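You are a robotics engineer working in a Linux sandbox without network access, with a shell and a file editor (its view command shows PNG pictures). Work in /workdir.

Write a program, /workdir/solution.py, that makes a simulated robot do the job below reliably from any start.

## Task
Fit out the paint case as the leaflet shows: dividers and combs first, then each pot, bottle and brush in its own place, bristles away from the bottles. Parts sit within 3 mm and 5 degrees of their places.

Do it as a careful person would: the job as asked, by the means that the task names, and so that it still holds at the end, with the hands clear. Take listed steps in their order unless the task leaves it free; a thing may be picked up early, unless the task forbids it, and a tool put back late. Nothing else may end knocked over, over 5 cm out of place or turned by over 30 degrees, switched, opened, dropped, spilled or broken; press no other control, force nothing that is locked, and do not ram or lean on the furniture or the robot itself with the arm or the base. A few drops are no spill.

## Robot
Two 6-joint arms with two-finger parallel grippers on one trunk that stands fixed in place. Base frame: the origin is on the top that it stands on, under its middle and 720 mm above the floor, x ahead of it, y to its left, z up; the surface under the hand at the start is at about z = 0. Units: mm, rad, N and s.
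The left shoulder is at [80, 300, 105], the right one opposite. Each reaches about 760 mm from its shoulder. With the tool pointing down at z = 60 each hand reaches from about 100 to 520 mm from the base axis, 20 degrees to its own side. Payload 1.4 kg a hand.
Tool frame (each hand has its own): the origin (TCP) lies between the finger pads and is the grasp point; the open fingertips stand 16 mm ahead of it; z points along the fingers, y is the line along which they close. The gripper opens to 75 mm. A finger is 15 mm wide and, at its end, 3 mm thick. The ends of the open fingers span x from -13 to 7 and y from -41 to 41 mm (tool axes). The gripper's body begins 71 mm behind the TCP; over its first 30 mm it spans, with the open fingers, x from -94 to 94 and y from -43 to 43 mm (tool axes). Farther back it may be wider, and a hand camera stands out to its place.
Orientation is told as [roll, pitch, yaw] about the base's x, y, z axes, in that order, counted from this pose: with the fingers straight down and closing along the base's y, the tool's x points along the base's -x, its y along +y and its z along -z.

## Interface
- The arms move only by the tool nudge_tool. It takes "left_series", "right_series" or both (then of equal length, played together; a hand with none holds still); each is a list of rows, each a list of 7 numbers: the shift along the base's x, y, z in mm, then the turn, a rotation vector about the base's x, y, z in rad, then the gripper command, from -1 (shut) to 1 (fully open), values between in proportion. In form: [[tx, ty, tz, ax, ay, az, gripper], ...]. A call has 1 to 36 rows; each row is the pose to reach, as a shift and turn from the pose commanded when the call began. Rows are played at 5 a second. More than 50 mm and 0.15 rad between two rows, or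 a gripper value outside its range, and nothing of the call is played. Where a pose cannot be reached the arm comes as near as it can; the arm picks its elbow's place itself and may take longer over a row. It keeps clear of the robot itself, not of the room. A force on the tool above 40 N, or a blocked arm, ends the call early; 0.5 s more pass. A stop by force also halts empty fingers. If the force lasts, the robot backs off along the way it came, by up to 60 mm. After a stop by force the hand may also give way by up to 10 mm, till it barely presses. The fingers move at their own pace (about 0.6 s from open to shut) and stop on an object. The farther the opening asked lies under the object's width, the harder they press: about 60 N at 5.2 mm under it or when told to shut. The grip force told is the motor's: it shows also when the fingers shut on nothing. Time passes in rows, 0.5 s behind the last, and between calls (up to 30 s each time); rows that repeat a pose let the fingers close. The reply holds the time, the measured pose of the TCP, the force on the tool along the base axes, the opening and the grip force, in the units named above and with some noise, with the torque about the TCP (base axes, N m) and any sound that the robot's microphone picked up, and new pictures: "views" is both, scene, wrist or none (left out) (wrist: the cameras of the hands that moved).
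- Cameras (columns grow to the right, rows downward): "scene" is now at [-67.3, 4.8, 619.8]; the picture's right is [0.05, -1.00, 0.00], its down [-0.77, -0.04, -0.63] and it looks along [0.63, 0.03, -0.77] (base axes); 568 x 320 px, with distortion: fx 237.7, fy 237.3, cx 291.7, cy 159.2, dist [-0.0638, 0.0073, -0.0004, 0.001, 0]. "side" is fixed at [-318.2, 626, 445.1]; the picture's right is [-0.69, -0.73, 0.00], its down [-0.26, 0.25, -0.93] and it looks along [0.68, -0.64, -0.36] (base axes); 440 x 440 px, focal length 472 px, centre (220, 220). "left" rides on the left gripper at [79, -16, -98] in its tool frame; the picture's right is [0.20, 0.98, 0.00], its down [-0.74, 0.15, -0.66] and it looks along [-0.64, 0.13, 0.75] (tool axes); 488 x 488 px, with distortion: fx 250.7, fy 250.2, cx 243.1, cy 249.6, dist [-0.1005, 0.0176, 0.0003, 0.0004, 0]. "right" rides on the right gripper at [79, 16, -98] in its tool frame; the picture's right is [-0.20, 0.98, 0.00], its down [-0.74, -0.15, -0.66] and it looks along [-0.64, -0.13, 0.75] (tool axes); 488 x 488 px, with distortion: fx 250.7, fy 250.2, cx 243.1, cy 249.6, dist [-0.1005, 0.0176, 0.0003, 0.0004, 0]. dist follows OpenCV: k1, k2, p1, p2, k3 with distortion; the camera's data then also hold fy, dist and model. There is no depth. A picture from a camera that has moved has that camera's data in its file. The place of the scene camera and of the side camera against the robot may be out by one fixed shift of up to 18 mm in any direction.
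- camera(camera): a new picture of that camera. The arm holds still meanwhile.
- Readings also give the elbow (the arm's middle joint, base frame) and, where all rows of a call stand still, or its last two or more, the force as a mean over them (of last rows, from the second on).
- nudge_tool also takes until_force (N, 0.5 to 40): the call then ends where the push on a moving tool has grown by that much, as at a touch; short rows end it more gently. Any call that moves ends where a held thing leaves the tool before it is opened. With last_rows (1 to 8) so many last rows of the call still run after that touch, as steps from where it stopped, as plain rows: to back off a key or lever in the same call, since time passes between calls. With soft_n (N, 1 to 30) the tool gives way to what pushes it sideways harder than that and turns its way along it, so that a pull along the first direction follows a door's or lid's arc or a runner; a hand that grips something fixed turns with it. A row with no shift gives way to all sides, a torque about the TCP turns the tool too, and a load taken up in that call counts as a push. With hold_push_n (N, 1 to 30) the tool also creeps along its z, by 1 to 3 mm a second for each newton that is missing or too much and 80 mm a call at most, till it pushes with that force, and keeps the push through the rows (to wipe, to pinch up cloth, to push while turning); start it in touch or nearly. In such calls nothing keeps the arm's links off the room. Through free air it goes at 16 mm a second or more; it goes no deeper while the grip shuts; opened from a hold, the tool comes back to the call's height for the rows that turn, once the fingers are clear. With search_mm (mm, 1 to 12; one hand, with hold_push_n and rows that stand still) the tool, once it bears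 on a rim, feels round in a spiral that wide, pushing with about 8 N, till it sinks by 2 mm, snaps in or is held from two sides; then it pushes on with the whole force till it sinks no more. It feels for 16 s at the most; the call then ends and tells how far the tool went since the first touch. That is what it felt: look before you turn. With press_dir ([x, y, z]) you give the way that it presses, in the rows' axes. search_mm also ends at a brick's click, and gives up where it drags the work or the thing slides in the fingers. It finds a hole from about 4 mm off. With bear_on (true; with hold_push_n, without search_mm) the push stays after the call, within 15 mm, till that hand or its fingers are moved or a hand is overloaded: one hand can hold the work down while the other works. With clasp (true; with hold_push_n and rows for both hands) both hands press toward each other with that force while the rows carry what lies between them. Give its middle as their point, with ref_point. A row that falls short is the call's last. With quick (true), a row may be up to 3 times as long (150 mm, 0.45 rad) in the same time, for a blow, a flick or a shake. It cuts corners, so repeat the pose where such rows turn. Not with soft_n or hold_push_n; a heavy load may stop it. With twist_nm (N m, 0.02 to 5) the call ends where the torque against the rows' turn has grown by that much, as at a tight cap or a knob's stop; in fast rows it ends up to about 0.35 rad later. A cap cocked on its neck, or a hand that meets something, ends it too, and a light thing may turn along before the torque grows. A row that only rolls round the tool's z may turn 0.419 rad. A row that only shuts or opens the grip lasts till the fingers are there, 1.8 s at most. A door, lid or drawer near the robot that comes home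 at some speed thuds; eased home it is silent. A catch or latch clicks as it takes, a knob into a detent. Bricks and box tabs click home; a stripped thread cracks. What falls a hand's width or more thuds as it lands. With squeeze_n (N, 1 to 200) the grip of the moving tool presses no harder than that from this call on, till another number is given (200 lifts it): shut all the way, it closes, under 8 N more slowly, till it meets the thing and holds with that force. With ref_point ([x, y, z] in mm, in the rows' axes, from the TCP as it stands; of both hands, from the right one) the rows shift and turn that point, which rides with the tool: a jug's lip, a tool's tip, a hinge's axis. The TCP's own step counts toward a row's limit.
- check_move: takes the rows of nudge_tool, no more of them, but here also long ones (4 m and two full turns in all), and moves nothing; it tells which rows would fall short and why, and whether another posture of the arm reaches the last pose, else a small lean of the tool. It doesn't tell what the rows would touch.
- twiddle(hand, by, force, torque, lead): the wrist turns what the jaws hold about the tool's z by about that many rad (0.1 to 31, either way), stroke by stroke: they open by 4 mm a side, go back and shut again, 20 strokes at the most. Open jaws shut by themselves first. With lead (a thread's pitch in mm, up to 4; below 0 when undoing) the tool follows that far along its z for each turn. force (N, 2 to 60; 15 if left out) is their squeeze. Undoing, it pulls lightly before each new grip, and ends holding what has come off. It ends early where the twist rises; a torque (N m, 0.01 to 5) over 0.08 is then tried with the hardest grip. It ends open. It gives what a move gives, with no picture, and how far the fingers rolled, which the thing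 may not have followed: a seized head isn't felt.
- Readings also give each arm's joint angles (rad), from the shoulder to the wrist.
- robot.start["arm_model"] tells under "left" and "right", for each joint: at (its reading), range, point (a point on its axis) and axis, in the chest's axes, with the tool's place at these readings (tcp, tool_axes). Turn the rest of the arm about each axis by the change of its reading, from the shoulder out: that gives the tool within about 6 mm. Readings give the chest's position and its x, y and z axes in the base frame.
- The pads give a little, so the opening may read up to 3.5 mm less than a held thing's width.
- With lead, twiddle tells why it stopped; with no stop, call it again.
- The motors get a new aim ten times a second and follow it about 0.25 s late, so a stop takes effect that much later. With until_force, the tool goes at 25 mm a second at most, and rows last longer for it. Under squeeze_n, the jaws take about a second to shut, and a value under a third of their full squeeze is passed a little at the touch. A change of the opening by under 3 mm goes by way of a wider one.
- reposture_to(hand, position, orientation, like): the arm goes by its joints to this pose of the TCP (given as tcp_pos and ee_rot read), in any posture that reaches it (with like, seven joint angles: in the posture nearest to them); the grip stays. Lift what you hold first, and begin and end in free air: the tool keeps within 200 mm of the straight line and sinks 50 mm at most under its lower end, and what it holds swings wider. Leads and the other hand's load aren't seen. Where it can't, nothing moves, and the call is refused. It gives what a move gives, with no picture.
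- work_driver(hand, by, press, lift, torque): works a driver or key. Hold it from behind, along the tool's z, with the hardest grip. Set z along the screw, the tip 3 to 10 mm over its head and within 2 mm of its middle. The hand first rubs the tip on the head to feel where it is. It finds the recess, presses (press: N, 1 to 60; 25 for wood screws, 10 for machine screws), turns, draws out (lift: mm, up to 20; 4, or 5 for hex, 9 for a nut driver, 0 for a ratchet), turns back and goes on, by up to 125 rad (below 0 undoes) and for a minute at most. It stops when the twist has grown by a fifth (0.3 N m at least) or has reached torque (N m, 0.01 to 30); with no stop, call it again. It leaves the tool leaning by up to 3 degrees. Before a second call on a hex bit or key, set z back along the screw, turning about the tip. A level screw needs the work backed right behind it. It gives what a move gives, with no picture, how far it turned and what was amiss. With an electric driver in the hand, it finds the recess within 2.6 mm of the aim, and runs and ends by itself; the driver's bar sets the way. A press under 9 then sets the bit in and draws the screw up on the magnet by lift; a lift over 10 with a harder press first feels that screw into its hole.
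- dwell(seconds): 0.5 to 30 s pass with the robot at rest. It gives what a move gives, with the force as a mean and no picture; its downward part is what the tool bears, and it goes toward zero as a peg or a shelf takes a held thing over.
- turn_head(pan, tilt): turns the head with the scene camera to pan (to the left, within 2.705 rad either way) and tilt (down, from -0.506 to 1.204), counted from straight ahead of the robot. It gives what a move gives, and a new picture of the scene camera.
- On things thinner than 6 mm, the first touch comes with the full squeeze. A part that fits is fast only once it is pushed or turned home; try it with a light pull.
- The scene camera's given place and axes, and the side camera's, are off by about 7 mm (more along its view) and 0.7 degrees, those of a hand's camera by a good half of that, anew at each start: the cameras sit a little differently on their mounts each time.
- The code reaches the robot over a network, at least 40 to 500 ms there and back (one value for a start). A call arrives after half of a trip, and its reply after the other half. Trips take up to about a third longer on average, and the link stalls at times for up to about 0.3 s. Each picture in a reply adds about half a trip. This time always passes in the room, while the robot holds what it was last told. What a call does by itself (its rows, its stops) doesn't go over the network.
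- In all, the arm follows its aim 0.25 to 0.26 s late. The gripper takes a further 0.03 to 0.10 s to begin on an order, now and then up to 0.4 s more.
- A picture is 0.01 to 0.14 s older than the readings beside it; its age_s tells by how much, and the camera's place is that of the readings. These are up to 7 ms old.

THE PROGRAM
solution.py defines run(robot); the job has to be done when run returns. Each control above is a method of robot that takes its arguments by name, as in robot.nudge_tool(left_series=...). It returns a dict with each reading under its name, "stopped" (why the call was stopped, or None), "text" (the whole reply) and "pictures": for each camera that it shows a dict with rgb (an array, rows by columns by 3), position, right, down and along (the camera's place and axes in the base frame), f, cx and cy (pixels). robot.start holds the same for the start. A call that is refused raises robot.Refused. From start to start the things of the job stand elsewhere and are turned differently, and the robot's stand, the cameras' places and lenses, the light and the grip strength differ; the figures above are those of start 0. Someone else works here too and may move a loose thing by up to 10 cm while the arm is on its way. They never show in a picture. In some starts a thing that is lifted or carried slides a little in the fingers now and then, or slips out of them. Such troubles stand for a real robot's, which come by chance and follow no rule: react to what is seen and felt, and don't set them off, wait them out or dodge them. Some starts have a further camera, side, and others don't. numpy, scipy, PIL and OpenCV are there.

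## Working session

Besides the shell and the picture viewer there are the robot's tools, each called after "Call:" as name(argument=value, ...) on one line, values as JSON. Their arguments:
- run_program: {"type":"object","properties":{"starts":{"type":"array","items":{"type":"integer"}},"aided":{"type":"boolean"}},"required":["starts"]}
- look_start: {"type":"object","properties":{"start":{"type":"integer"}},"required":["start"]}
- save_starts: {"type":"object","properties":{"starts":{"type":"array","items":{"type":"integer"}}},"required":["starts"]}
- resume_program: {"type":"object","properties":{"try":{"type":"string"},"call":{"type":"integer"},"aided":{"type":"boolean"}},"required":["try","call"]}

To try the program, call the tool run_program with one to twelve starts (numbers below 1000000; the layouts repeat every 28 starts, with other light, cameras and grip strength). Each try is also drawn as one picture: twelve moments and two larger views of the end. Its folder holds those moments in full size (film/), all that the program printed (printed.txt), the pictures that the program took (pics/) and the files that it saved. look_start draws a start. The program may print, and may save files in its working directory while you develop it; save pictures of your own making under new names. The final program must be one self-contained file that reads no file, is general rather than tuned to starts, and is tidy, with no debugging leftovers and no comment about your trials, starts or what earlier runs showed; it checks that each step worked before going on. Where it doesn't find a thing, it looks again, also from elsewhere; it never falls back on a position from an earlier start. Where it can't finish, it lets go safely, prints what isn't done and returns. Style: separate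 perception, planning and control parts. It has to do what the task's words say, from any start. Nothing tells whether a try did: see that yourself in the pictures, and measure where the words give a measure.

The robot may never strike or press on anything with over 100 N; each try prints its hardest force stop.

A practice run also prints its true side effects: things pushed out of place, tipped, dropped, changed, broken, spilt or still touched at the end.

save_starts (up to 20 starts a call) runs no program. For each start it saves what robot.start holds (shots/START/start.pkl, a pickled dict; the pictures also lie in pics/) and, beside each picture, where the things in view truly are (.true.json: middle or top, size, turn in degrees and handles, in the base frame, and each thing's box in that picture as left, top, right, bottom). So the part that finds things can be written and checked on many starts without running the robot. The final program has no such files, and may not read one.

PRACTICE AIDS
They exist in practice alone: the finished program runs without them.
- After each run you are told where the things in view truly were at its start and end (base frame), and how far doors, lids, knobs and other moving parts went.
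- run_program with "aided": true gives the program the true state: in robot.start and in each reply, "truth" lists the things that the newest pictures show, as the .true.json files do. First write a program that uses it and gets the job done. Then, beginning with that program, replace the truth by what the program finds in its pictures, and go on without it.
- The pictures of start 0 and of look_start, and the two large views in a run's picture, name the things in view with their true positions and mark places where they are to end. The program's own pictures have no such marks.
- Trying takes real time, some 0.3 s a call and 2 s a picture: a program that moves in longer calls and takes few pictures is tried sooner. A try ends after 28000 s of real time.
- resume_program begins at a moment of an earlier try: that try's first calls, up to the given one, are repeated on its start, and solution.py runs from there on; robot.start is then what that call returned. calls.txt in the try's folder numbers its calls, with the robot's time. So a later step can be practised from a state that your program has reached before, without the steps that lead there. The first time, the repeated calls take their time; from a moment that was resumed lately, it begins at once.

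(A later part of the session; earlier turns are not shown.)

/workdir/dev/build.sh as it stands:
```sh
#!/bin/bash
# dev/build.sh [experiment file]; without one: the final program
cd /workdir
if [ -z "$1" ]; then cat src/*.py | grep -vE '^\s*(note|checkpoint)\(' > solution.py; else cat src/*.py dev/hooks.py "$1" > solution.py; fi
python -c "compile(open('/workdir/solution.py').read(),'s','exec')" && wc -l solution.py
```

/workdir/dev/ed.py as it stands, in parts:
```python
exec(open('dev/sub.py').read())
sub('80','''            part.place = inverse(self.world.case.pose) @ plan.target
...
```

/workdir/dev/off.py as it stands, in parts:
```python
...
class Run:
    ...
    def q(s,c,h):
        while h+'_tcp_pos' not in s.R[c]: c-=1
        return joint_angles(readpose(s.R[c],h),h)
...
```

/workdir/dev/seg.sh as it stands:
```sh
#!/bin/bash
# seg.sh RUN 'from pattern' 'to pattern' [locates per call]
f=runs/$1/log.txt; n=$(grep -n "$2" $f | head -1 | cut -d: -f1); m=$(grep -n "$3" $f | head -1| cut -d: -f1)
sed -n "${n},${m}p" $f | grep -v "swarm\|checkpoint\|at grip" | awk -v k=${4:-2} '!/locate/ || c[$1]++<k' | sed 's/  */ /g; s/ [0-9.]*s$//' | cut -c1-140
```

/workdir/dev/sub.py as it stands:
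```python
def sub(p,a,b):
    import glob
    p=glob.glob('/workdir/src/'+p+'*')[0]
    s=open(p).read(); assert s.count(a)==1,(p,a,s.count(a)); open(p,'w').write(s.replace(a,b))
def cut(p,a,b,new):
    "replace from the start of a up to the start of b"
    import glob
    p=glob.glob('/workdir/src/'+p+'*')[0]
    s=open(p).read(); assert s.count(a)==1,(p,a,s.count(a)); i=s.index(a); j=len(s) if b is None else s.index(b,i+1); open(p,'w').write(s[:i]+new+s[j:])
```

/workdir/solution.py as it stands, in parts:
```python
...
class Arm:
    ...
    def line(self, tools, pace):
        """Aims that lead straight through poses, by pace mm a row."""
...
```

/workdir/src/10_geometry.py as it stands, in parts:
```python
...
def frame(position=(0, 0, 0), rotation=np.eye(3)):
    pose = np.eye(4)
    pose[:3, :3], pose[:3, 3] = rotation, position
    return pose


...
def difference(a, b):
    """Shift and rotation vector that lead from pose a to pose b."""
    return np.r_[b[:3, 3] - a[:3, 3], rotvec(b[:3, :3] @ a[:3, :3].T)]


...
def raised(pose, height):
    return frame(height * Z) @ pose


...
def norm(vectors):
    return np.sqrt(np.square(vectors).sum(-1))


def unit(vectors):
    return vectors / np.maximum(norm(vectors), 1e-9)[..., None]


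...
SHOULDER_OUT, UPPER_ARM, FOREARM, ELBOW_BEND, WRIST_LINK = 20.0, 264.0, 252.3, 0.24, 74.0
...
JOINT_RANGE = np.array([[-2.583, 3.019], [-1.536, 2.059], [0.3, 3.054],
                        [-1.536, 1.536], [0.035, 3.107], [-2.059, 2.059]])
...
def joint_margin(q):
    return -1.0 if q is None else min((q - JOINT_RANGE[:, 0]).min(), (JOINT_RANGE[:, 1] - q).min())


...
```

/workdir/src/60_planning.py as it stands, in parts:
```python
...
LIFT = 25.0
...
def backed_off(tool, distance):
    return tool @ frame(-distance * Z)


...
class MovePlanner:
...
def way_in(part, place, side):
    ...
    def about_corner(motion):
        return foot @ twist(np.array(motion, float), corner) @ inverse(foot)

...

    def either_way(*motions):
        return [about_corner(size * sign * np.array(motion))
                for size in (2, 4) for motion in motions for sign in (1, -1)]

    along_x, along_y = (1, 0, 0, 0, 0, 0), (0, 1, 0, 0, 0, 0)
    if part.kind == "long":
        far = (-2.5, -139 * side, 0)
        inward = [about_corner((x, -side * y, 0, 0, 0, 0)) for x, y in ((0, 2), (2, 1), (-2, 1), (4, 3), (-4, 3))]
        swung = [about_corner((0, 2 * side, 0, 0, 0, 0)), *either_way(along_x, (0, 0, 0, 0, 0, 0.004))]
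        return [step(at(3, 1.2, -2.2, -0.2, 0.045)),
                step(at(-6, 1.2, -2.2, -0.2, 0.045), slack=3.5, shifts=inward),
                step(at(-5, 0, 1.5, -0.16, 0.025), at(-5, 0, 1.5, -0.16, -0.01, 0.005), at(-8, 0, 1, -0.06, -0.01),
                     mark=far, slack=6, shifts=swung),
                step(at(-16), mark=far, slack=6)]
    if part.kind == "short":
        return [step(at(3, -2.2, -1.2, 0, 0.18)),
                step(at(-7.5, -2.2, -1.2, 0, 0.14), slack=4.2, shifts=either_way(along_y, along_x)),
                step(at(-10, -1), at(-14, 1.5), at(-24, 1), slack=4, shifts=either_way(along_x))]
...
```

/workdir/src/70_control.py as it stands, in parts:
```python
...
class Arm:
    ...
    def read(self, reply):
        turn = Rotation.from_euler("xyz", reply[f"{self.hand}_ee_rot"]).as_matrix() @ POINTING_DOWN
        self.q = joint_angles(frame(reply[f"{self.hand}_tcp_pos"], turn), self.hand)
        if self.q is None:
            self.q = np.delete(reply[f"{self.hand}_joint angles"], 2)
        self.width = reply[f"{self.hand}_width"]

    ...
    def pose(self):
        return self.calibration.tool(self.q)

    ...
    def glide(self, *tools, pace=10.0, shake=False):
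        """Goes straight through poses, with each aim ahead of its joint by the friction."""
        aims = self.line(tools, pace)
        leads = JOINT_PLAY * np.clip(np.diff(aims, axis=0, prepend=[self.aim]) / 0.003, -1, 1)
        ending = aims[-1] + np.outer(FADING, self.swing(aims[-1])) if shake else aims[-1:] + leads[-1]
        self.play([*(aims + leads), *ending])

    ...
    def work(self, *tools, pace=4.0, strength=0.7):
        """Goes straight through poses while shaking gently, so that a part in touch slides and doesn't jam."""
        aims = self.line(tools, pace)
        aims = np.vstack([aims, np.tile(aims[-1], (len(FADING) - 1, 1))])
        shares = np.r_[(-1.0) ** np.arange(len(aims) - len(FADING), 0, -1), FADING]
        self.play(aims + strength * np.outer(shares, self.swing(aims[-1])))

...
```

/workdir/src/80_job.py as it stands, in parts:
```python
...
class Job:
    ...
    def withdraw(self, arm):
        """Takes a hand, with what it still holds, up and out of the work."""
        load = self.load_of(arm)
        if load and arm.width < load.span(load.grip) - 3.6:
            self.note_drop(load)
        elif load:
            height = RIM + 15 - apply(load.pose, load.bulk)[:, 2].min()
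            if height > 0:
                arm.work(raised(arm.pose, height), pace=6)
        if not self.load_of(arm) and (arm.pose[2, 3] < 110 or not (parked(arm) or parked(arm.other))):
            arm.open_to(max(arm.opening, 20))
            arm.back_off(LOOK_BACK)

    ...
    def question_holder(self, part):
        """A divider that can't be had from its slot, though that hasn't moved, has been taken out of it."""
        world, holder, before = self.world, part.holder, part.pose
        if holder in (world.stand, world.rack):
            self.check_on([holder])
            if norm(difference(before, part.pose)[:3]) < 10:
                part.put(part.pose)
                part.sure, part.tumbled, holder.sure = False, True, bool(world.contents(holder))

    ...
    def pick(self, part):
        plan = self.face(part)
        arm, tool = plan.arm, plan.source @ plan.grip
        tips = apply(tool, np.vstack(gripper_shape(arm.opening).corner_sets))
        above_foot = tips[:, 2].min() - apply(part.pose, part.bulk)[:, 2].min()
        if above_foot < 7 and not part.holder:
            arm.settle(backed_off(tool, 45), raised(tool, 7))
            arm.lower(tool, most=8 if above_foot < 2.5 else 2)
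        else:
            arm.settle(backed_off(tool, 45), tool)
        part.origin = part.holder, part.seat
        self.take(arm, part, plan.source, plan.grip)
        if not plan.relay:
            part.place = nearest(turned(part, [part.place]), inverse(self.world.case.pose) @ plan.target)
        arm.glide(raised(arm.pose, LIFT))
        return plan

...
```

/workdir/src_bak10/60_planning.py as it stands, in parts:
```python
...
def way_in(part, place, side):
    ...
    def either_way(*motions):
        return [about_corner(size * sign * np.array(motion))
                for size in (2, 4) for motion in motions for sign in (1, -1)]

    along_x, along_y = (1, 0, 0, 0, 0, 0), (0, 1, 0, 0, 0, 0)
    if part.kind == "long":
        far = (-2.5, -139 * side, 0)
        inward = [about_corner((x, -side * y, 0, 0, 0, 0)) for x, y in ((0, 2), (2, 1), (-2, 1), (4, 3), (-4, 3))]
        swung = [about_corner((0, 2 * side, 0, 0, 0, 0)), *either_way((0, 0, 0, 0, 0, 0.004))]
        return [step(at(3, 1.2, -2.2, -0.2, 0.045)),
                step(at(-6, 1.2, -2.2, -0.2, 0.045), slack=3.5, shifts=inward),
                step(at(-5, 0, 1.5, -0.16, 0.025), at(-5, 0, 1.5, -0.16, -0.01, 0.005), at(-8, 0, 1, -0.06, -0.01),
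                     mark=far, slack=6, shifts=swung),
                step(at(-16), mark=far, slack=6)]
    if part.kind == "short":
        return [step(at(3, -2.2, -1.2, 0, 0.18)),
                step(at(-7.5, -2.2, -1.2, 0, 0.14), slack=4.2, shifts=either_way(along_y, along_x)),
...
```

```bash
cd /workdir; dev/seg.sh 042_start9 'RESULT long divider' 'RESULT short divider 3' 0 | grep -v locate | head -50; grep -n '!!' runs/042_start9/log.txt | head -4 | cut -c1-600; cat src/70_control.py
```

```text
202 RESULT long divider True
202 plan short divider 1 left 3.66 True 19 [ 3. 0. 29. 0. -0.9 0. ]
210 width 4.00 [-0.08 0.22 0.6 -0.03 0.06 0.04]
218 DISPLACED short divider 1 B [387.56 794.65 15. ] [-64.32 8.85 -9.71 -1.53 -0.2 13.32]
218 plan short divider 1 left 11.04 True 19 [ 3. 0. 29. 0. -0.9 0. ]
232 made out short divider 1 True [388.36 794.77 20.23] [-0.01 -0.05 1. ]
232 plan short divider 1 left 3.05 False 19 [ 3. 0. 29. 0. -0.6 0. ]
238 width 4.10 [ 0.64 1.48 6.98 0.55 -0.41 -0.19]
238 TROUBLE short divider 1 the left arm can't reach
240 TROUBLE short divider 1 the left arm can't reach
242 TROUBLE short divider 1 the left arm can't reach
244 TROUBLE short divider 1 the left arm can't reach
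246 TROUBLE short divider 1 the left arm can't reach
248 TROUBLE short divider 1 the left arm can't reach
250 TROUBLE short divider 1 the left arm can't reach
254 ESCAPED the left arm can't reach
254 RESULT short divider 1 False
266 plan short divider 3 left 2.42 True 19 [ 3. 0. 29. 0. -0.75 0. ]
273 width 3.90 [-0.5 -1.2 -3.26 -0.33 0.38 0.13]
281 DISPLACED short divider 3 B [374.66 698.62 15. ] [-88.88 -16.33 -8.87 -1.64 -0.14 10.96]
295 plan short divider 3 left 4.64 False 19 [ 3. 0. 29. 0. -0.6 0. ]
321 plan short divider 3 left 5.32 False 19 [ 3. 0. 29. 0. -0.6 0. ]
348 plan short divider 3 left 4.25 True 19 [ 3. 0. 29. 0. -0.75 0. ]
368 plan short divider 3 left 8.63 True 19 [ 3. 0. 29. 0. -0.9 0. ]
375 width 3.80 [ 0.41 0.99 2.15 0.15 -0.27 -0.09]
387 plan short divider 3 left 0.99 False 19 [ 3. 0. 29. 0. -0.45 0. ]
395 width 4.10 [-1.34 -0.06 -0.19 0.07 0.13 -0.18]
400 over [0.72 0.96 1.17]
401 step 0 [ 0.27 -0.71 0.29] slack 4.20 [-0.19 0.02 -0.22]
402 step 1 [-2.08 -0.68 -0.54] slack 4 [-0.16 0.41 -0.04]
403 home 0.43 [-1.74 -0.17 0.45 -0.02 0.29 0.15]
408 measured short divider 3 [-0.21 -0.08 0.43 0.23 -0.04 -0.05]
408 inspected short divider 3 [-0.21 -0.08 0.43 0.23 -0.04 -0.05]
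408 RESULT short divider 3 True


# =============================================================================
# Control: one arm
# =============================================================================

class Trouble(Exception):
    """A step didn't work out."""


class Missing(Trouble):
    """A part wasn't where it seemed to be."""


class Impasse(Trouble):
    """A step didn't work out, and is unlikely to as things stand."""


def camera_pose(picture):
    u, _, v = np.linalg.svd(np.array([picture["right"], picture["down"], picture["along"]]).T)
    return frame(picture["position"], u @ v)


SHAKE = np.array([12, 28, 24, 20, 20, 16]) / 1000
FADING = (1, -0.85, 0.7, -0.55, 0.4, -0.2, 0)


class Arm:
    """Moves by joint angles. Its joints are soft springs with friction.

    A fading shake frees them from the friction, and an aim beyond a contact gives a known force.
    """

    known = sure = True  # as the holder of a part

    def __init__(self, robot, hand):
        self.robot, self.hand, self.other = robot, hand, None
        self.calibration, self.base = Calibration(hand), apply(MIRROR[hand], ARM_BASE)
        self.read(robot.start)
        self.aim, self.opening = self.q, FULL_OPENING
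        self.sag = np.zeros(6)  # aim less reading, in free air and without friction
        self.snags = []  # postures in which something went wrong

    def read(self, reply):
        turn = Rotation.from_euler("xyz", reply[f"{self.hand}_ee_rot"]).as_matrix() @ POINTING_DOWN
        self.q = joint_angles(frame(reply[f"{self.hand}_tcp_pos"], turn), self.hand)
        if self.q is None:
            self.q = np.delete(reply[f"{self.hand}_joint angles"], 2)
        self.width = reply[f"{self.hand}_width"]

    @property
    def pose(self):
        return self.calibration.tool(self.q)

    def solids(self, q, opening):
        return arm_solids(self.hand, q, self.calibration.tool(q), opening)

    def joints(self, tool):
        q = self.calibration.joints(tool)
        if joint_margin(q) < 0.01:
            raise Trouble(f"the {self.hand} arm can't reach")
        return q

    def series(self, aims):
        """The rows that lead through aims, as an argument of the robot's calls."""
        here, grip = forward(self.aim, self.hand), 2 * self.opening / FULL_OPENING - 1
        rows = np.array([[*difference(here, forward(q, self.hand)), grip] for q in aims])
        for before, turn in zip(rows[:, 3:6], rows[1:, 3:6]):
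            if norm(turn - before) > np.pi:  # past half a turn, it counts on
                turn -= 2 * np.pi * unit(turn)
        return {f"{self.hand}_series": rows.tolist()}

    def play(self, aims):
        while len(aims):
            here = forward(self.aim, self.hand)
            turns = [norm(difference(here, forward(q, self.hand))[3:]) for q in aims[:36]]
            count = min(len(turns), 1 + np.argmax(np.r_[turns, np.inf] > 1.2))
            try:
                reply = self.robot.nudge_tool(**self.series(aims[:count]))
            except self.robot.Refused as refusal:
                raise Trouble(f"a move of the {self.hand} arm was refused: {refusal}") from refusal
            self.read(reply)
            self.aim, aims = aims[count - 1], aims[count:]
            if reply["stopped"] or "out of reach" in reply["text"]:
                self.aim = self.q + self.sag
                raise Trouble(f"the {self.hand} arm was stopped: {reply['stopped'] or 'out of reach'}")

    def relax(self):
        """Makes the arm aim at where it is, so that it presses on nothing."""
        reply = self.robot.dwell(seconds=0.5)
        position, orientation, like = (reply[f"{self.hand}_{name}"] for name in ("tcp_pos", "ee_rot", "joint angles"))
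        self.read(reply)
        with contextlib.suppress(self.robot.Refused):
            self.robot.reposture_to(hand=self.hand, position=position, orientation=orientation, like=like)
            self.aim, self.sag = self.q, np.zeros(6)

    def admits(self, start, end):
        """Asks the robot whether the arm could go from one posture to another and shake there, clear of the body."""
        lead_in = np.linspace(self.q, start, 10)
        aims = np.vstack([lead_in, np.linspace(start, end, 6), end + np.outer((1.5, -1.5), self.swing(end))]) + self.sag
        short = re.search(r"fall short: row ([\d, ]+)", self.robot.check_move(**self.series(aims))["text"])
        return not short or int(short[1].split(",")[-1]) <= len(lead_in)

    def swing(self, aim):
        """A shake of all the joints that moves the fingertips as little as can be."""
        swings = grid(*[(-1, 1)] * 6) * SHAKE
        return swings[np.argmin(norm(swings @ jacobian(aim, self.hand, 25 * Z)[:3].T))]

    def travel(self, route):
        """Goes through postures in free air."""
        corners = [self.aim, *(q + self.sag for q in route)]
        aims = [q for a, b in zip(corners, corners[1:]) for q in steps_between(a, b, self.hand, 44, 0.135)]
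        aims = np.array([self.aim, *aims, aims[-1], aims[-1]])
        self.play([*(aims[:-2] + 2 * aims[1:-1] + aims[2:]) / 4])
        for _ in range(3):
            if np.abs(route[-1] - self.q).max() < 0.06:
                return
            self.play([self.aim] * 2)
        raise Trouble(f"the {self.hand} arm fell short")

    def line(self, tools, pace):
        """Aims that lead straight through poses, by pace mm a row."""
        corners = [forward(q, self.hand) for q in (self.aim, *(self.joints(tool) + self.sag for tool in tools))]
        aims = []
        for start, end in zip(corners, corners[1:]):
            motion = difference(start, end)
            count = int(max(norm(motion[:3]), 80 * norm(motion[3:])) / pace) + 1
            aims += [joint_angles(between(start, end, (k + 1) / count), self.hand) for k in range(count)]
        if any(q is None for q in aims):
            raise Trouble(f"the {self.hand} arm can't reach")
        return np.array(aims)

    def glide(self, *tools, pace=10.0, shake=False):
        """Goes straight through poses, with each aim ahead of its joint by the friction."""
        aims = self.line(tools, pace)
        leads = JOINT_PLAY * np.clip(np.diff(aims, axis=0, prepend=[self.aim]) / 0.003, -1, 1)
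        ending = aims[-1] + np.outer(FADING, self.swing(aims[-1])) if shake else aims[-1:] + leads[-1]
        self.play([*(aims + leads), *ending])

    def settle(self, *tools, within=(2, 2, 4), tries=3):
        """Brings the tool to a pose in free air, by way of others, and shakes it till it is within (x, y, z) of it."""
        for count in range(tries):
            self.glide(*tools, shake=True)
            tools, miss = tools[-1:], difference(tools[-1], self.pose)
            if norm(miss * (1, 1, 0.5, 50, 50, 50)) > 10:
                raise Trouble(f"something is in the {self.hand} hand's way")
            self.sag = self.sag + (self.aim - self.q - self.sag) / (count + 1.5)
            if norm(miss[:3] / within) < 1:
                break

    def work(self, *tools, pace=4.0, strength=0.7):
        """Goes straight through poses while shaking gently, so that a part in touch slides and doesn't jam."""
        aims = self.line(tools, pace)
        aims = np.vstack([aims, np.tile(aims[-1], (len(FADING) - 1, 1))])
        shares = np.r_[(-1.0) ** np.arange(len(aims) - len(FADING), 0, -1), FADING]
        self.play(aims + strength * np.outer(shares, self.swing(aims[-1])))

    def lower(self, tool, most=8):
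        """Goes down to a pose, and beyond it till something bears the load."""
        for depth in range(2, most + 1, 3):
            self.work(raised(tool, -depth))
            if self.pose[2, 3] - tool[2, 3] > 1.3 - depth:
                break

    def back_off(self, distance):
        """Draws the hand back along its fingers, or else up, as far as the arm can."""
        for goal in (backed_off(self.pose, distance), raised(self.pose, distance), raised(self.pose, distance / 2)):
            if joint_margin(self.calibration.joints(goal)) > 0.02:
                self.glide(goal, pace=12)
                return

    def open_to(self, opening):
        self.opening = opening
        self.play([self.aim] * 2)

    def picture(self):
        """A picture from the hand, once the links have stopped swaying."""
        self.read(self.robot.dwell(seconds=0.5))
        return self.robot.camera(camera=self.hand)["pictures"][self.hand]

    def look(self):
        picture = self.picture()
        return View(picture, self.pose @ self.calibration.mount, [(gripper_shape(self.width), self.pose)])
```

```bash
cd /workdir; dev/seg.sh 042_start14 'DISPLACED long divider' 'RESULT long divider' 1 | grep -v "step \|over " | cut -c1-110 | awk 'NR<75'; grep -n "^LIFT\|LIFT =\|LIFT," src/60_planning.py | head -3; grep -n "def joint_margin" -A6 src/10_geometry.py; grep -n "def strain" -A12 src/60_planning.py
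```

```text
121 DISPLACED long divider B [157.55 2.3 15. ] [-32.1 -49.21 -8.76 -0.49 -0.14 -3.49]
121 plan long divider right 0.81 False 19 [67.5 0. 28. 0.24 -0. 3.13]
124 locate ['stand'] e0.31 c0.69 s0.88 sh0.45 [-0.12 -1.94 2.78 -0.08 -0.03 -1.24]
124 plan long divider right 0.89 False 19 [67.5 0. 28. 0.24 -0. 3.13]
127 locate ['stand'] e0.36 c0.67 s0.85 sh0.54 [ 7.07 -10.56 6.66 -0.14 -0.27 -5.26]
135 locate ['stand'] e0.62 c0.34 s1.16 sh0.99 [-0.82 2.06 -2.53 -0.17 -0.37 0.26]
135 plan long divider right 0.82 False 19 [-67.5 0. 28. 0. -0.15 0. ]
143 locate ['stand'] e0.52 c0.26 s0.72 sh0.49 [ 3.33 0.79 -1.98 -0.06 -0.04 0.63]
147 locate ['stand'] e0.65 c0.41 s1.28 sh0.96 [ 4.54 -1.81 -0.5 -0.42 -0.32 0.02]
147 plan long divider right 0.82 False 19 [67.5 0. 28. 0.24 -0. 3.13]
151 locate ['stand'] e0.55 c0.27 s0.73 sh0.49 [-1.89 0.78 -1.88 0.03 -0.01 0.29]
155 locate ['stand'] e0.72 c0.34 s1.25 sh0.99 [-1.05 1.25 -1.05 -0.57 -0.26 0.53]
155 plan long divider right 0.83 False 19 [-67.5 0. 28. 0. -0.15 0. ]
159 locate ['stand'] e0.55 c0.26 s0.76 sh0.54 [-0.75 0.63 -1.66 -0.02 -0.02 0.21]
162 locate ['stand'] e0.69 c0.34 s1.23 sh0.98 [ 0.05 -1.74 -1.34 -0.37 -0.23 -0.51]
162 plan long divider right 0.81 False 19 [67.5 0. 28. 0.24 -0. 3.13]
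165 locate ['stand'] e0.54 c0.28 s0.75 sh0.49 [-1.15 0.93 -1.91 -0.07 0.04 0.23]
168 locate ['stand'] e0.58 c0.48 s1.38 sh0.98 [ 1.83 1.58 0.36 -0.1 -0.45 0.97]
168 plan long divider right 0.82 False 19 [67.5 0. 28. 0.24 -0. 3.13]
171 locate ['stand'] e0.55 c0.27 s0.71 sh0.51 [-3.55 -0.58 4.27 -0.05 0.21 -0.81]
174 locate ['stand'] e0.61 c0.54 s1.48 sh1.00 [-0.53 1.02 -0.55 0.06 -0.6 0.04]
174 plan long divider right 0.82 False 19 [-67.5 0. 28. 0. -0.15 0. ]
177 locate ['stand'] e0.63 c0.29 s0.87 sh0.56 [-1.7 -2.1 -1.87 -0.06 -0.01 -0.98]
177 TROUBLE long divider the long divider can't be made out
187 locate ['stand'] e0.65 c0.54 s1.47 sh0.96 [ 0.65 -2.07 -1.47 -0.12 -0.72 -0.58]
275 plan long divider left 0.96 False 19 [-67.5 0. 28. 0. -0.3 0. ]
280 locate ['stand'] e0.47 c0.59 s1.08 sh0.66 [ 2.16 -4.51 0.64 -0.1 -0.04 4.78]
284 locate ['stand'] e0.66 c0.37 s1.20 sh0.98 [-3.7 3.47 -2.56 -0.24 -0.39 -0.21]
375 plan long divider left 0.99 False 19 [-67.5 0. 28. 0. -0.3 0. ]
380 locate ['stand'] e0.43 c0.54 s0.96 sh0.66 [-7.62 -8.4 0.63 -0.04 0.1 4.95]
383 locate ['stand'] e0.55 c0.25 s1.04 sh1.00 [ 1.25 -0.15 -4.22 -0.29 -0.17 -0.07]
386 locate ['stand'] e0.59 c0.36 s1.09 sh1.00 [ 0.02 -0.64 -0.09 0.59 -0.44 -0.05]
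473 plan long divider left 0.92 False 19 [-67.5 0. 28. 0. -0.3 0. ]
478 locate ['stand'] e0.28 c0.41 s0.77 sh0.92 [ 24.76 -26.47 -0.54 -0.09 0.1 0.24]
481 locate ['stand'] e0.81 c0.35 s1.34 sh0.99 [-0.18 0.04 -3.65 -0.24 0.27 -0.09]
568 plan long divider left 0.92 False 19 [-67.5 0. 28. 0. -0.3 0. ]
573 locate ['stand'] e0.38 c0.30 s0.75 sh0.93 [23.63 -8.84 0.51 -0.06 0.07 5.57]
576 locate ['stand'] e0.64 c0.36 s1.07 sh1.00 [ 0.61 0.41 0.37 1.07 -0.1 0.38]
579 locate ['stand'] e0.64 c0.29 s1.19 sh1.00 [ 2.58 3.34 -3.88 0.37 -0.07 0.1 ]
666 plan long divider left 0.92 False 19 [-67.5 0. 28. 0. -0.3 0. ]
671 locate ['stand'] e0.31 c0.31 s0.75 sh0.93 [ 16.96 -12.62 -0.63 -0.06 -0.04 5.55]
674 locate ['stand'] e0.82 c0.33 s1.29 sh0.98 [-1.8 -2.92 -3.69 -0.2 0.03 -0.11]
761 plan long divider left 0.92 False 19 [-67.5 0. 28. 0. -0.3 0. ]
766 locate ['stand'] e0.31 c0.38 s0.76 sh0.90 [ 18.21 -27.43 -0.6 0.07 0. -0.06]
770 locate ['stand'] e0.79 c0.34 s1.31 sh0.99 [-0.36 -0.42 -3.88 -0.31 0. 0.19]
857 plan long divider left 0.91 False 19 [-67.5 0. 28. 0. -0.3 0. ]
862 locate ['stand'] e0.34 c0.35 s0.76 sh0.91 [26.04 -8.71 0.68 -0.11 0.08 5.47]
865 locate ['stand'] e0.72 c0.39 s1.30 sh0.97 [-0.75 0.11 -2.78 -0.24 0.3 -0.15]
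952 plan long divider left 0.92 False 19 [-67.5 0. 28. 0. -0.3 0. ]
957 locate ['stand'] e0.27 c0.39 s0.49 sh0.57 [16.32 -9.47 -0.27 -0.08 0.02 -4.56]
957 TROUBLE long divider the long divider can't be made out
967 locate ['stand'] e0.79 c0.31 s1.27 sh0.99 [ 0.91 -0.55 -4.19 -0.21 0.08 0.21]
977 locate ['case'] e0.86 c0.80 s1.76 sh0.91 [-0.99 -2.12 1.73 -0.15 0.01 0. ]
977 made out long divider True [156.4 -0.84 18.06] [0. 0.01 1. ]
987 locate ['green pot'] e0.91 c0.62 s1.87 sh1.00 [-2.06 -1.54 -0.41 0.25 0.38 -0. ]
1083 plan long divider left 1.04 False 19 [-22.5 0. 28. 0.93 -0. 3. ]
1088 locate ['case'] e0.94 c0.89 s1.61 sh0.28 [-2.34 -2.82 0.73 -0.4 0.05 -0.21]
1091 width 4.10 [ 0.47 1.39 -1.05 0.29 -0.13 0.16]
1095 locate ['long divider'] e0.92 c0.80 s0.92 sh0.36 [-0.52 -0.22 0.36 -0.09 0.56 -0.18]
1100 locate ['long divider'] e0.97 c0.80 s1.02 sh0.36 [-0.01 -0.05 0.14 -0.06 -0.08 0.01]
1103 locate ['long divider'] e0.97 c0.79 s1.03 sh0.36 [ 0.02 -0.06 0.19 -0.06 -0.18 0.01]
1106 locate ['long divider'] e0.95 c0.84 s0.98 sh0.36 [ 0.1 -0.09 0.14 -0.14 -0.18 0.05]
1109 locate ['long divider'] e0.95 c0.84 s0.99 sh0.36 [ 0.09 -0.09 0.12 -0.15 -0.15 0.05]
1112 locate ['long divider'] e0.96 c0.84 s1.00 sh0.36 [ 0.02 -0.08 0.13 -0.09 -0.03 0.05]
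1115 locate ['long divider'] e0.95 c0.83 s0.99 sh0.36 [ 0.1 -0.13 -0.01 -0.16 -0.04 0.04]
1118 locate ['long divider'] e0.97 c0.85 s1.00 sh0.35 [-0.24 -0.15 -0.42 -0.11 0.89 -0.05]
1121 locate ['long divider'] e0.96 c0.88 s0.98 sh0.34 [-0.45 -0.06 -0.79 -0.11 1.98 0.05]
1124 locate ['long divider'] e0.97 c0.86 s1.00 sh0.34 [ 0.22 -0.01 -0.1 -0.12 -0.06 0.08]
1127 locate ['long divider'] e0.96 c0.86 s0.99 sh0.34 [-0.05 -0. -0.16 -0.1 0.15 0.09]
1130 locate ['long divider'] e0.98 c0.86 s0.98 sh0.33 [-0.25 0.01 -0.43 -0.08 0.81 0.05]
1133 locate ['long divider'] e0.96 c0.87 s0.98 sh0.33 [-0.67 -0. -0.87 -0.03 1.7 0.01]
1133 TROUBLE long divider the long divider doesn't go in
1141 locate ['long divider'] e0.93 c0.88 s0.96 sh0.33 [ 0.24 0.02 0.07 -0.06 -0.1 0.03]
1145 locate ['long divider'] e0.96 c0.82 s1.04 sh0.33 [-0.1 0. 0.27 0.07 -0.21 -0.01]
150:LIFT = 25.0
183:def joint_margin(q):
184-    return -1.0 if q is None else min((q - JOINT_RANGE[:, 0]).min(), (JOINT_RANGE[:, 1] - q).min())
185-
186-
187-def hand_pose(position, yaw=0.0, lean=0.0, roll=0.0):
188-    """A pose with the fingers down, leaning towards the direction yaw."""
189-    return frame(position, rot(yaw * Z) @ rot(-lean * Y) @ rot(roll * X) @ POINTING_DOWN)
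164:def strain(q):
165-    """How awkward a posture is; infinite where it is out of reach."""
166-    margin = joint_margin(q)
167-    if margin < 0.06:
168-        return np.inf
169-    spare = (UPPER_ARM + FOREARM) * (1 - np.cos((q[2] - ELBOW_BEND) / 2))  # how much farther the arm could stretch
170-    if spare < 6:
171-        return np.inf
172-    return (10 * max(0.0, 0.3 - margin) ** 2 + (max(0.0, 40 - spare) / 25) ** 2
173-            + 0.1 * abs(q[5]) + 0.2 * abs(q[4] - np.pi / 2) + 2 * max(0.0, q[0] - 1.2))
174-
175-
176-def backed_off(tool, distance):
```

```bash
cd /workdir; for d in runs/042*; do awk '/plan long divider/{f=1} /done long divider/{f=0} f && /step [012]/{gsub(/  +/," "); sub(/ slack [0-9.]+/,""); sub(/^[0-9]+ +step /,""); printf "%s\n", $0} END{print ""}' $d/log.txt | sed 's/\[ /[/g' ; done
```

```text
0 [1.89 0.28 5.28] [0.08 -0.77 0.27]
0 [0.79 -3.5 1.91] [-0.44 -0.35 -0.13]
1 [0.79 -6.02 11.26] [-1.53 -1.04 -0.47]
1 [0.43 -4.31 11.12] [-1.63 -0.71 -0.47]
1 [2.91 -6.39 11.03] [-1.64 -0.7 -0.3 ]
1 [-1.67 -2.63 9.38] [-0.74 -0.51 -0.17]
1 [-0.81 -1.86 7.22] [-0.63 0.17 0.07]
1 [-2.62 -4.1 11.39] [-2.8 -0.77 -0.7 ]
1 [4.46 -6.46 10.76] [-1.51 -0.87 -0.49]
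1 [-3.06 -2.43 9.86] [-0.8 -0.65 -0.02]
1 [1.6 -2.39 9.56] [-0.88 0.39 0.89]
1 [-4.45 -5.47 11.1 ] [-2.77 -0.5 -1.48]
0 [1.19 1.28 4.99] [0.2 -0.67 0.2 ]
0 [-0.9 -0.74 -0.17] [0.24 0.12 0.28]
1 [-0.53 -0.96 0.05] [0.18 -0.03 -0.02]
2 [-0.98 -0.52 -0.42] [0.28 0.05 0.03]

0 [-1.52 0.57 4.39] [0.16 -0.19 0.23]
0 [-1.26 -1.42 3.35] [0.17 -0.2 0.35]
1 [0.91 -3.45 9.11] [-0.89 -0.77 0.13]
1 [0.76 -0.45 2.22] [-0.24 -0.23 0.12]
2 [0.21 0.1 0.36] [-0.08 -0.22 0.11]

0 [2.05 -2.7 0.68] [-0.56 -0.31 -0.01]
1 [1.16 -4.53 9.86] [-1.4 -0.54 -0.28]
1 [1.28 -4.34 9.87] [-1.41 -0.54 -0.34]
1 [2.04 -4.29 9.79] [-1.34 -0.54 -0.06]
1 [-0.43 -3.82 9.58] [-1.2 -0.71 0.04]
1 [3.13 -4.21 9.83] [-1.38 -0.66 0.21]
1 [-0.71 -5.9 10.34] [-3.8 -0.71 -0.95]
1 [5.18 -5.15 10.05] [-1.58 -0.93 -0.24]
1 [-0.66 -1.97 8.76] [-0.68 -1.37 0. ]
1 [0.87 0.28 1.87] [0.03 0.14 0.58]
2 [0.62 0.72 -0.11] [0.15 0.47 0.54]

0 [-0.43 0.29 1.28] [0.07 -0.18 -0.04]
1 [-0.12 1.31 4.01] [0.41 -0.25 0.07]
2 [-1.02 1.46 1.68] [0.14 -0.26 0.21]

0 [-1.1 -0.06 0.54] [0.32 0.03 -0.28]
1 [-0.72 0.96 2.02] [0.39 -0.3 -0. ]
2 [-1.06 -0.17 -0.02] [0.13 0.07 -0.01]

0 [1.28 0.17 0.05] [0.03 -0.07 0.1 ]
1 [1.13 5.1 14.1 ] [2.05 -1.04 0.08]
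1 [-0.25 1.7 3.56] [0.74 -0.19 0.32]
2 [-1.18 1.43 3.12] [0.52 -0.25 0.31]
```

```bash
cd /workdir; for d in runs/03[578]* runs/039* runs/04[012]*; do awk '/plan long divider/{f=1; p=$5 " " $9 $10} /done long divider/{f=0} f && /over \[/{gsub(/[][]/,""); o=$3 " " $4; n=0} f && /step 0/ && n++==0 {gsub(/[][]/,""); printf "%s over %s  s0 %s %s %s\n", p, o, $4, $5, $6} f && /home/{gsub(/[][]/,""); printf "      home %s %s\n", $4, $5}' $d/log.txt | tr '\n' '|'; echo; done | grep -v '^$' | sed 's/  */ /g' | cut -c1-170
```

```text
left [-67.50. over -0.39 -0.46 s0 2.18 -0.81 4.99| home -0.6 -0.94|
left [-67.50. over -0.41 -0.27 s0 0.86 0.18 0.7| home 0.21 -0.99|
right [67.50. over 0.07 0.94 s0 1.28 0.32 4.82| home -1.21 1.92|
left [-67.50. over -0.05 -0.57 s0 0.88 0.4 0.54| home 0.8 -1.3|
left [-67.50. over 0.46 0.21 s0 0.1 0.01 0.69| home -0.16 -2.06|
left [-67.50. over 0.43 -0.29 s0 -0.21 0.57 1.52| home -0.5 -0.6|
left [-67.50. over -1.22 0.03 s0 1.42 1.97 5.78|left [-67.50. over -1.03 0.26 s0 0.79 -0.29 1.66| home 0.4 -1.91|
left [-67.50. over -0.37 0.01 s0 0.24 -0.17 1.62| home 0.71 -2.95|
left [-67.50. over -1.86 0.3 s0 -1.81 -0.66 2.39| home -0.21 0.64|
left [-67.50. over 0.33 0.47 s0 -1.13 0.59 0.96| home 0.05 -0.12|
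left [-67.50. over 1.06 -1. s0 0.99 -0.32 2.12| home 0.28 -1.23|
right [-67.50. over -0.01 -0.15 s0 0.88 2.77 -1.04| home -0.67 2.35|
left [-67.50. over -1.01 0.45 s0 0.34 -0.89 0.39| home 0.3 -0.53|
right [-67.50. over -0.18 -1.35 s0 1.31 -0.36 5.01| home -1.2 1.64|
left [-67.50. over -0.01 0.6 s0 0.25 -0.91 -0.52| home -0.29 -0.89|
right [-67.50. over 0.3 -0.49 s0 0.4 -0.1 1.04| home 0.29 0.41|
right [-67.50. over 0.54 -0.24 s0 1.05 -0.31 5.22| home 0.12 1.29|
left [67.50. over -0.71 -0.16 s0 0.31 0.82 0.66| home 0.55 0.14|
left [-67.50. over 0.1 0.16 s0 -0.64 -0.51 1.13| home 0.11 -0.01|
right [-22.50. over 0.02 0.39 s0 -0.86 -0.73 0.22| home -0.4 -0.43|
left [-67.50. over -1.04 0.32 s0 -0.18 0.38 0.72| home -0.24 -1.35|
left [-67.50. over 0.12 0.46 s0 0.38 -0.13 0.07| home 1.19 0.14|
left [-67.50. over -0.74 -0.2 s0 -1.31 0.92 1.46| home -0.5 0.89|
left [-67.50. over 0.77 -0.56 s0 -0.72 0.55 1.81| home -0.31 0.41|
left [-67.50. over 0.06 1.24 s0 -0.91 0.09 1.29| home 0.39 -0.12|
right [-67.50. over 0.3 -0.87 s0 0.33 -0.04 1.75| home -0.26 1.23|
left [-67.50. over -0.26 -0.22 s0 1.11 0.07 0.96| home 0.73 -1.77|
left [-67.50. over -0.46 -0.09 s0 1.75 -0.66 4.99| home -0.31 -1.3|
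left [-67.50. over 0.2 1.13 s0 0.47 -0.75 0.95|left [-67.50. over -0.52 -0.78 s0 0.93 2.22 8.5|left [-67.50. over 0.7 -0.74 s0 -0.66 -0.02 0.97| home 0.35 0.38|
left [-67.50. over -0.65 0.72 s0 -0.22 -0.35 0.99| home -0.46 -0.79|
right [-67.50. over -0.1 -0.12 s0 0.19 0.16 0.68| home -0.25 0.55|
left [-67.50. over -1.37 0.17 s0 0.71 -0.06 0.81|left [-67.50. over -1.01 -0.21 s0 2.03 0.17 3.86|left [-22.50. over -0.94 0.23 s0 0.31 0.49 1.13|left [-22.50. over 0.5 0
left [-22.50. over 0.75 -0.19 s0 1.89 0.28 5.28|left [-22.50. over -0.47 0.61 s0 1.19 1.28 4.99| home -1.5 -1.23|
left [-67.50. over -0.9 0.23 s0 -1.52 0.57 4.39| home 0.47 0.5|
left [-67.50. over 0.27 -0.7 s0 2.05 -2.7 0.68| home -0.44 1.17|
right [67.50. over 0.4 0.31 s0 -0.43 0.29 1.28| home -0.32 1.76|
right [22.50. over -0.05 0.36 s0 -1.1 -0.06 0.54| home -0.75 0.31|
left [-67.50. over 0.06 0.52 s0 1.28 0.17 0.05| home 0.15 2.9|
```

```bash
cd /workdir; python - <<'E'
exec(open('dev/sub.py').read())
sub('60', '''*either_way(along_x, (0, 0, 0, 0, 0, 0.004))]''', '''*either_way((0, 0, 0, 0, 0, 0.004))]''')
sub('60', '''        inward = [about_corner((x, -side * y, 0, 0, 0, 0)) for x, y in ((0, 2), (2, 1), (-2, 1), (4, 3), (-4, 3))]
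''', '''        inward = [about_corner((x, -side * y, 0, 0, 0, 0))
                  for x, y in ((-1.2, 0.8), (0, 2), (2, 1), (-2, 1), (4, 3), (-4, 3))]
''')
sub('80', '''            if norm(difference(before, part.pose)[:3]) < 10:
''', '''            if norm(difference(before, part.pose)[:3]) < 30:
''')
sub('70', '''    def back_off(self, distance):
''', '''    def above(self, height):
        """The tool's pose if raised, and shifted to or from the arm's base by as much as keeps it within reach."""
        inward = unit((self.base - self.pose[:3, 3]) * (1, 1, 0))
        goals = [frame(way * inward) @ raised(self.pose, height) for way in (0, 4, -4, 8, -8, 16, -16, 32, -32)]
        return next((goal for goal in goals if self.reaches(goal)), goals[0])

    def back_off(self, distance):
''')
sub('70', '''        for goal in (backed_off(self.pose, distance), raised(self.pose, distance), raised(self.pose, distance / 2)):
            if joint_margin(self.calibration.joints(goal)) > 0.02:
''', '''        for goal in (backed_off(self.pose, distance), self.above(distance), self.above(distance / 2)):
            if self.reaches(goal):
''')
sub('70', '''    def joints(self, tool):
''', '''    def reaches(self, tool):
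        return joint_margin(self.calibration.joints(tool)) > 0.02

    def joints(self, tool):
''')
sub('80', '''arm.work(raised(arm.pose, height), pace=6)''', '''arm.work(arm.above(height), pace=6)''')
sub('80', '''arm.glide(raised(arm.pose, LIFT))''', '''arm.glide(arm.above(LIFT))''')
E
sed -n 120,186p src/10_geometry.py; cat src/90_run.py; export OMP_NUM_THREADS=1; python - <<'E'
exec(open('/workdir/dev/off.py').read())
r=Run('042_start9')
for c in range(234,243):
    if c in r.R and 'left_tcp_pos' in r.R[c]: print(c, r.K[c][0], np.round(r.R[c]['left_tcp_pos'],1), r.q(c,'left'), r.R[c]['left_joint angles'])
print(JOINT_RANGE, ELBOW_BEND)
E
```

```text
# =============================================================================
# Geometry: the arms (the right one mirrors the left one)
# =============================================================================

HANDS = ("left", "right")
MIRROR = {"left": np.eye(4), "right": np.diag([1.0, -1, 1, 1])}
ARM_BASE = np.array([60.0, 300, 105])
SHOULDER_OUT, UPPER_ARM, FOREARM, ELBOW_BEND, WRIST_LINK = 20.0, 264.0, 252.3, 0.24, 74.0
TCP_FROM_WRIST = np.array([44.0, 0, 166.3])
JOINT_RANGE = np.array([[-2.583, 3.019], [-1.536, 2.059], [0.3, 3.054],
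                        [-1.536, 1.536], [0.035, 3.107], [-2.059, 2.059]])
JOINT_PLAY = np.array([4, 9, 5, 4.5, 5.5, 5.5]) / 1000  # how far friction lets a joint trail its aim
HOME = np.array([0, 0.45, 1.29, 1.41, np.pi / 2, 0])
FULL_OPENING = 75.0
POINTING_DOWN = np.diag([-1.0, 1, -1])
CAMERA_MOUNT = {"left": frame((78.62, -16.31, -97.6), rot((-0.5995, -0.4881, 1.3036))),
                "right": frame((78.62, 16.31, -97.6), rot((-0.5149, -0.6325, 1.6899)))}


def chain(q, hand):
    """The tool's pose, and a point on each joint's axis."""
    swing = rot(-q[0] * Z)
    pitch = np.cumsum(q[1:4]) - (0, ELBOW_BEND, 0)
    links = np.c_[np.sin(pitch), np.zeros(3), np.cos(pitch)] * [[UPPER_ARM], [FOREARM], [WRIST_LINK]]
    joints = ARM_BASE + np.cumsum(np.vstack([0 * X, SHOULDER_OUT * X, links, 0 * X]), 0) @ swing.T
    turn = swing @ rot(pitch[2] * Y) @ rot((np.pi / 2 - q[4]) * X) @ rot(-q[5] * Z)
    mirror = MIRROR[hand]
    return mirror @ frame(joints[5] + turn @ TCP_FROM_WRIST, turn) @ mirror, apply(mirror, joints)


def forward(q, hand):
    return chain(q, hand)[0]


def jacobian(q, hand, point):
    """The motion of the tool about a point in its frame, for each joint."""
    here = forward(q, hand) @ frame(point)
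    return np.array([difference(here, forward(q + 1e-4 * e, hand) @ frame(point)) for e in np.eye(6)]).T / 1e-4


def joint_angles(pose, hand):
    """The elbow-up posture for a tool pose, or None beyond the arm's length."""
    pose = MIRROR[hand] @ pose @ MIRROR[hand]
    across, along = pose[:3, 0], pose[:3, 2]
    wrist = pose[:3, 3] - pose[:3, :3] @ TCP_FROM_WRIST - ARM_BASE
    azimuth = np.arctan2(wrist[1], wrist[0])
    outward = np.array([np.cos(azimuth), np.sin(azimuth), 0])
    sideways = np.array([-outward[1], outward[0], 0])
    pitch = np.arctan2(along @ outward, along[2]) % (2 * np.pi)
    front = np.sin(pitch) * Z - np.cos(pitch) * outward
    u = wrist @ outward - SHOULDER_OUT - WRIST_LINK * np.sin(pitch)
    v = wrist[2] - WRIST_LINK * np.cos(pitch)
    cosine = (u * u + v * v - UPPER_ARM ** 2 - FOREARM ** 2) / (2 * UPPER_ARM * FOREARM)
    if abs(cosine) >= 1:
        return None
    bend = np.arccos(cosine)
    shoulder = np.arctan2(u, v) - np.arctan2(FOREARM * np.sin(bend), UPPER_ARM + FOREARM * cosine)
    elbow = bend + ELBOW_BEND
    return np.array([-azimuth, shoulder, elbow, pitch - shoulder - elbow,
                     np.arccos(np.clip(-along @ sideways, -1, 1)),
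                     np.arctan2(-pose[:3, 1] @ front, -across @ front)])


def joint_margin(q):
    return -1.0 if q is None else min((q - JOINT_RANGE[:, 0]).min(), (JOINT_RANGE[:, 1] - q).min())




def run(robot):
    job = Job(robot)
    try:
        job.persist(job.prepare)
        job.work()
    except Exception as trouble:  # whatever it is, the hands have to be freed and taken clear
        print(f"Giving up: {trouble}.")
    job.finish()
234 dwell [351.5 784.1  91.5] [-1.08  0.82  0.88  0.86  1.24 -0.62] [-1.08, 0.819, 0.0, 0.887, 0.86, 1.243, -0.621]
237 nudge_tool [382.6 801.7  33.3] [-1.05  1.13  0.53  0.96  1.24 -0.59] [-1.052, 1.126, 0.0, 0.525, 0.967, 1.237, -0.595]
238 nudge_tool [383.4 803.5  40.2] [-1.05  1.13  0.49  0.98  1.24 -0.6 ] [-1.052, 1.129, 0.0, 0.496, 0.979, 1.237, -0.595]
239 dwell [383.4 803.5  40.2] [-1.05  1.13  0.49  0.98  1.24 -0.6 ] [-1.052, 1.129, 0.0, 0.496, 0.979, 1.237, -0.595]
240 reposture_to [383.6 803.9  40.2] [-1.05  1.13  0.5   0.97  1.24 -0.6 ] [-1.052, 1.129, 0.0, 0.496, 0.977, 1.237, -0.595]
241 dwell [383.6 803.9  40. ] [-1.05  1.13  0.5   0.97  1.24 -0.6 ] [-1.052, 1.131, 0.0, 0.496, 0.977, 1.237, -0.595]
242 reposture_to [383.6 803.8  39.9] [-1.05  1.12  0.51  0.97  1.24 -0.6 ] [-1.052, 1.129, 0.0, 0.497, 0.977, 1.237, -0.595]
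[[-2.58  3.02]
 [-1.54  2.06]
 [ 0.3   3.05]
 [-1.54  1.54]
 [ 0.04  3.11]
 [-2.06  2.06]] 0.24
```

```bash
cd /workdir; python - <<'E'
exec(open('dev/sub.py').read())
sub('70', '''    def reaches(self, tool):
        return joint_margin(self.calibration.joints(tool)) > 0.02
''', '''    def reaches(self, tool, margin):
        return joint_margin(self.calibration.joints(tool)) > margin
''')
sub('70', '''if self.reaches(goal)), goals[0])''', '''if self.reaches(goal, 0.05)), goals[0])''')
sub('70', '''            if self.reaches(goal):''', '''            if self.reaches(goal, 0.02):''')
E
dev/build.sh && awk 'length>120' solution.py; python dev/unused.py solution.py; grep -nE "note\(|checkpoint|DEG|traceback|open\(|pickle|import " solution.py; export OMP_NUM_THREADS=1; python - <<'E'
exec(open('/workdir/dev/off.py').read())
r=Run('042_start9'); a=r.job.arms[0]; a.q=r.q(238,'left'); a.aim=a.q
for h in (25,50): print(difference(a.pose,a.above(h)), a.joints(a.above(h)), len(a.line([a.above(h)],6)))
E
cp solution.py final_a.py
```

```text
2756 solution.py
once []
attrs never read set()
undefined set()
13:import collections
14:import contextlib
15:import copy
16:import functools
17:import itertools
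18:import re
20:import cv2
21:import numpy as np
22:from scipy.optimize import least_squares
23:from scipy.sparse.csgraph import dijkstra
24:from scipy.spatial import ConvexHull, cKDTree
25:from scipy.spatial.transform import Rotation
[-4.32 -6.73 25.    0.    0.    0.  ] [-1.05  1.1   0.46  1.05  1.24 -0.6 ] 5
[ -8.65 -13.46  50.     0.     0.     0.  ] [-1.05  1.1   0.36  1.15  1.24 -0.6 ] 9
```

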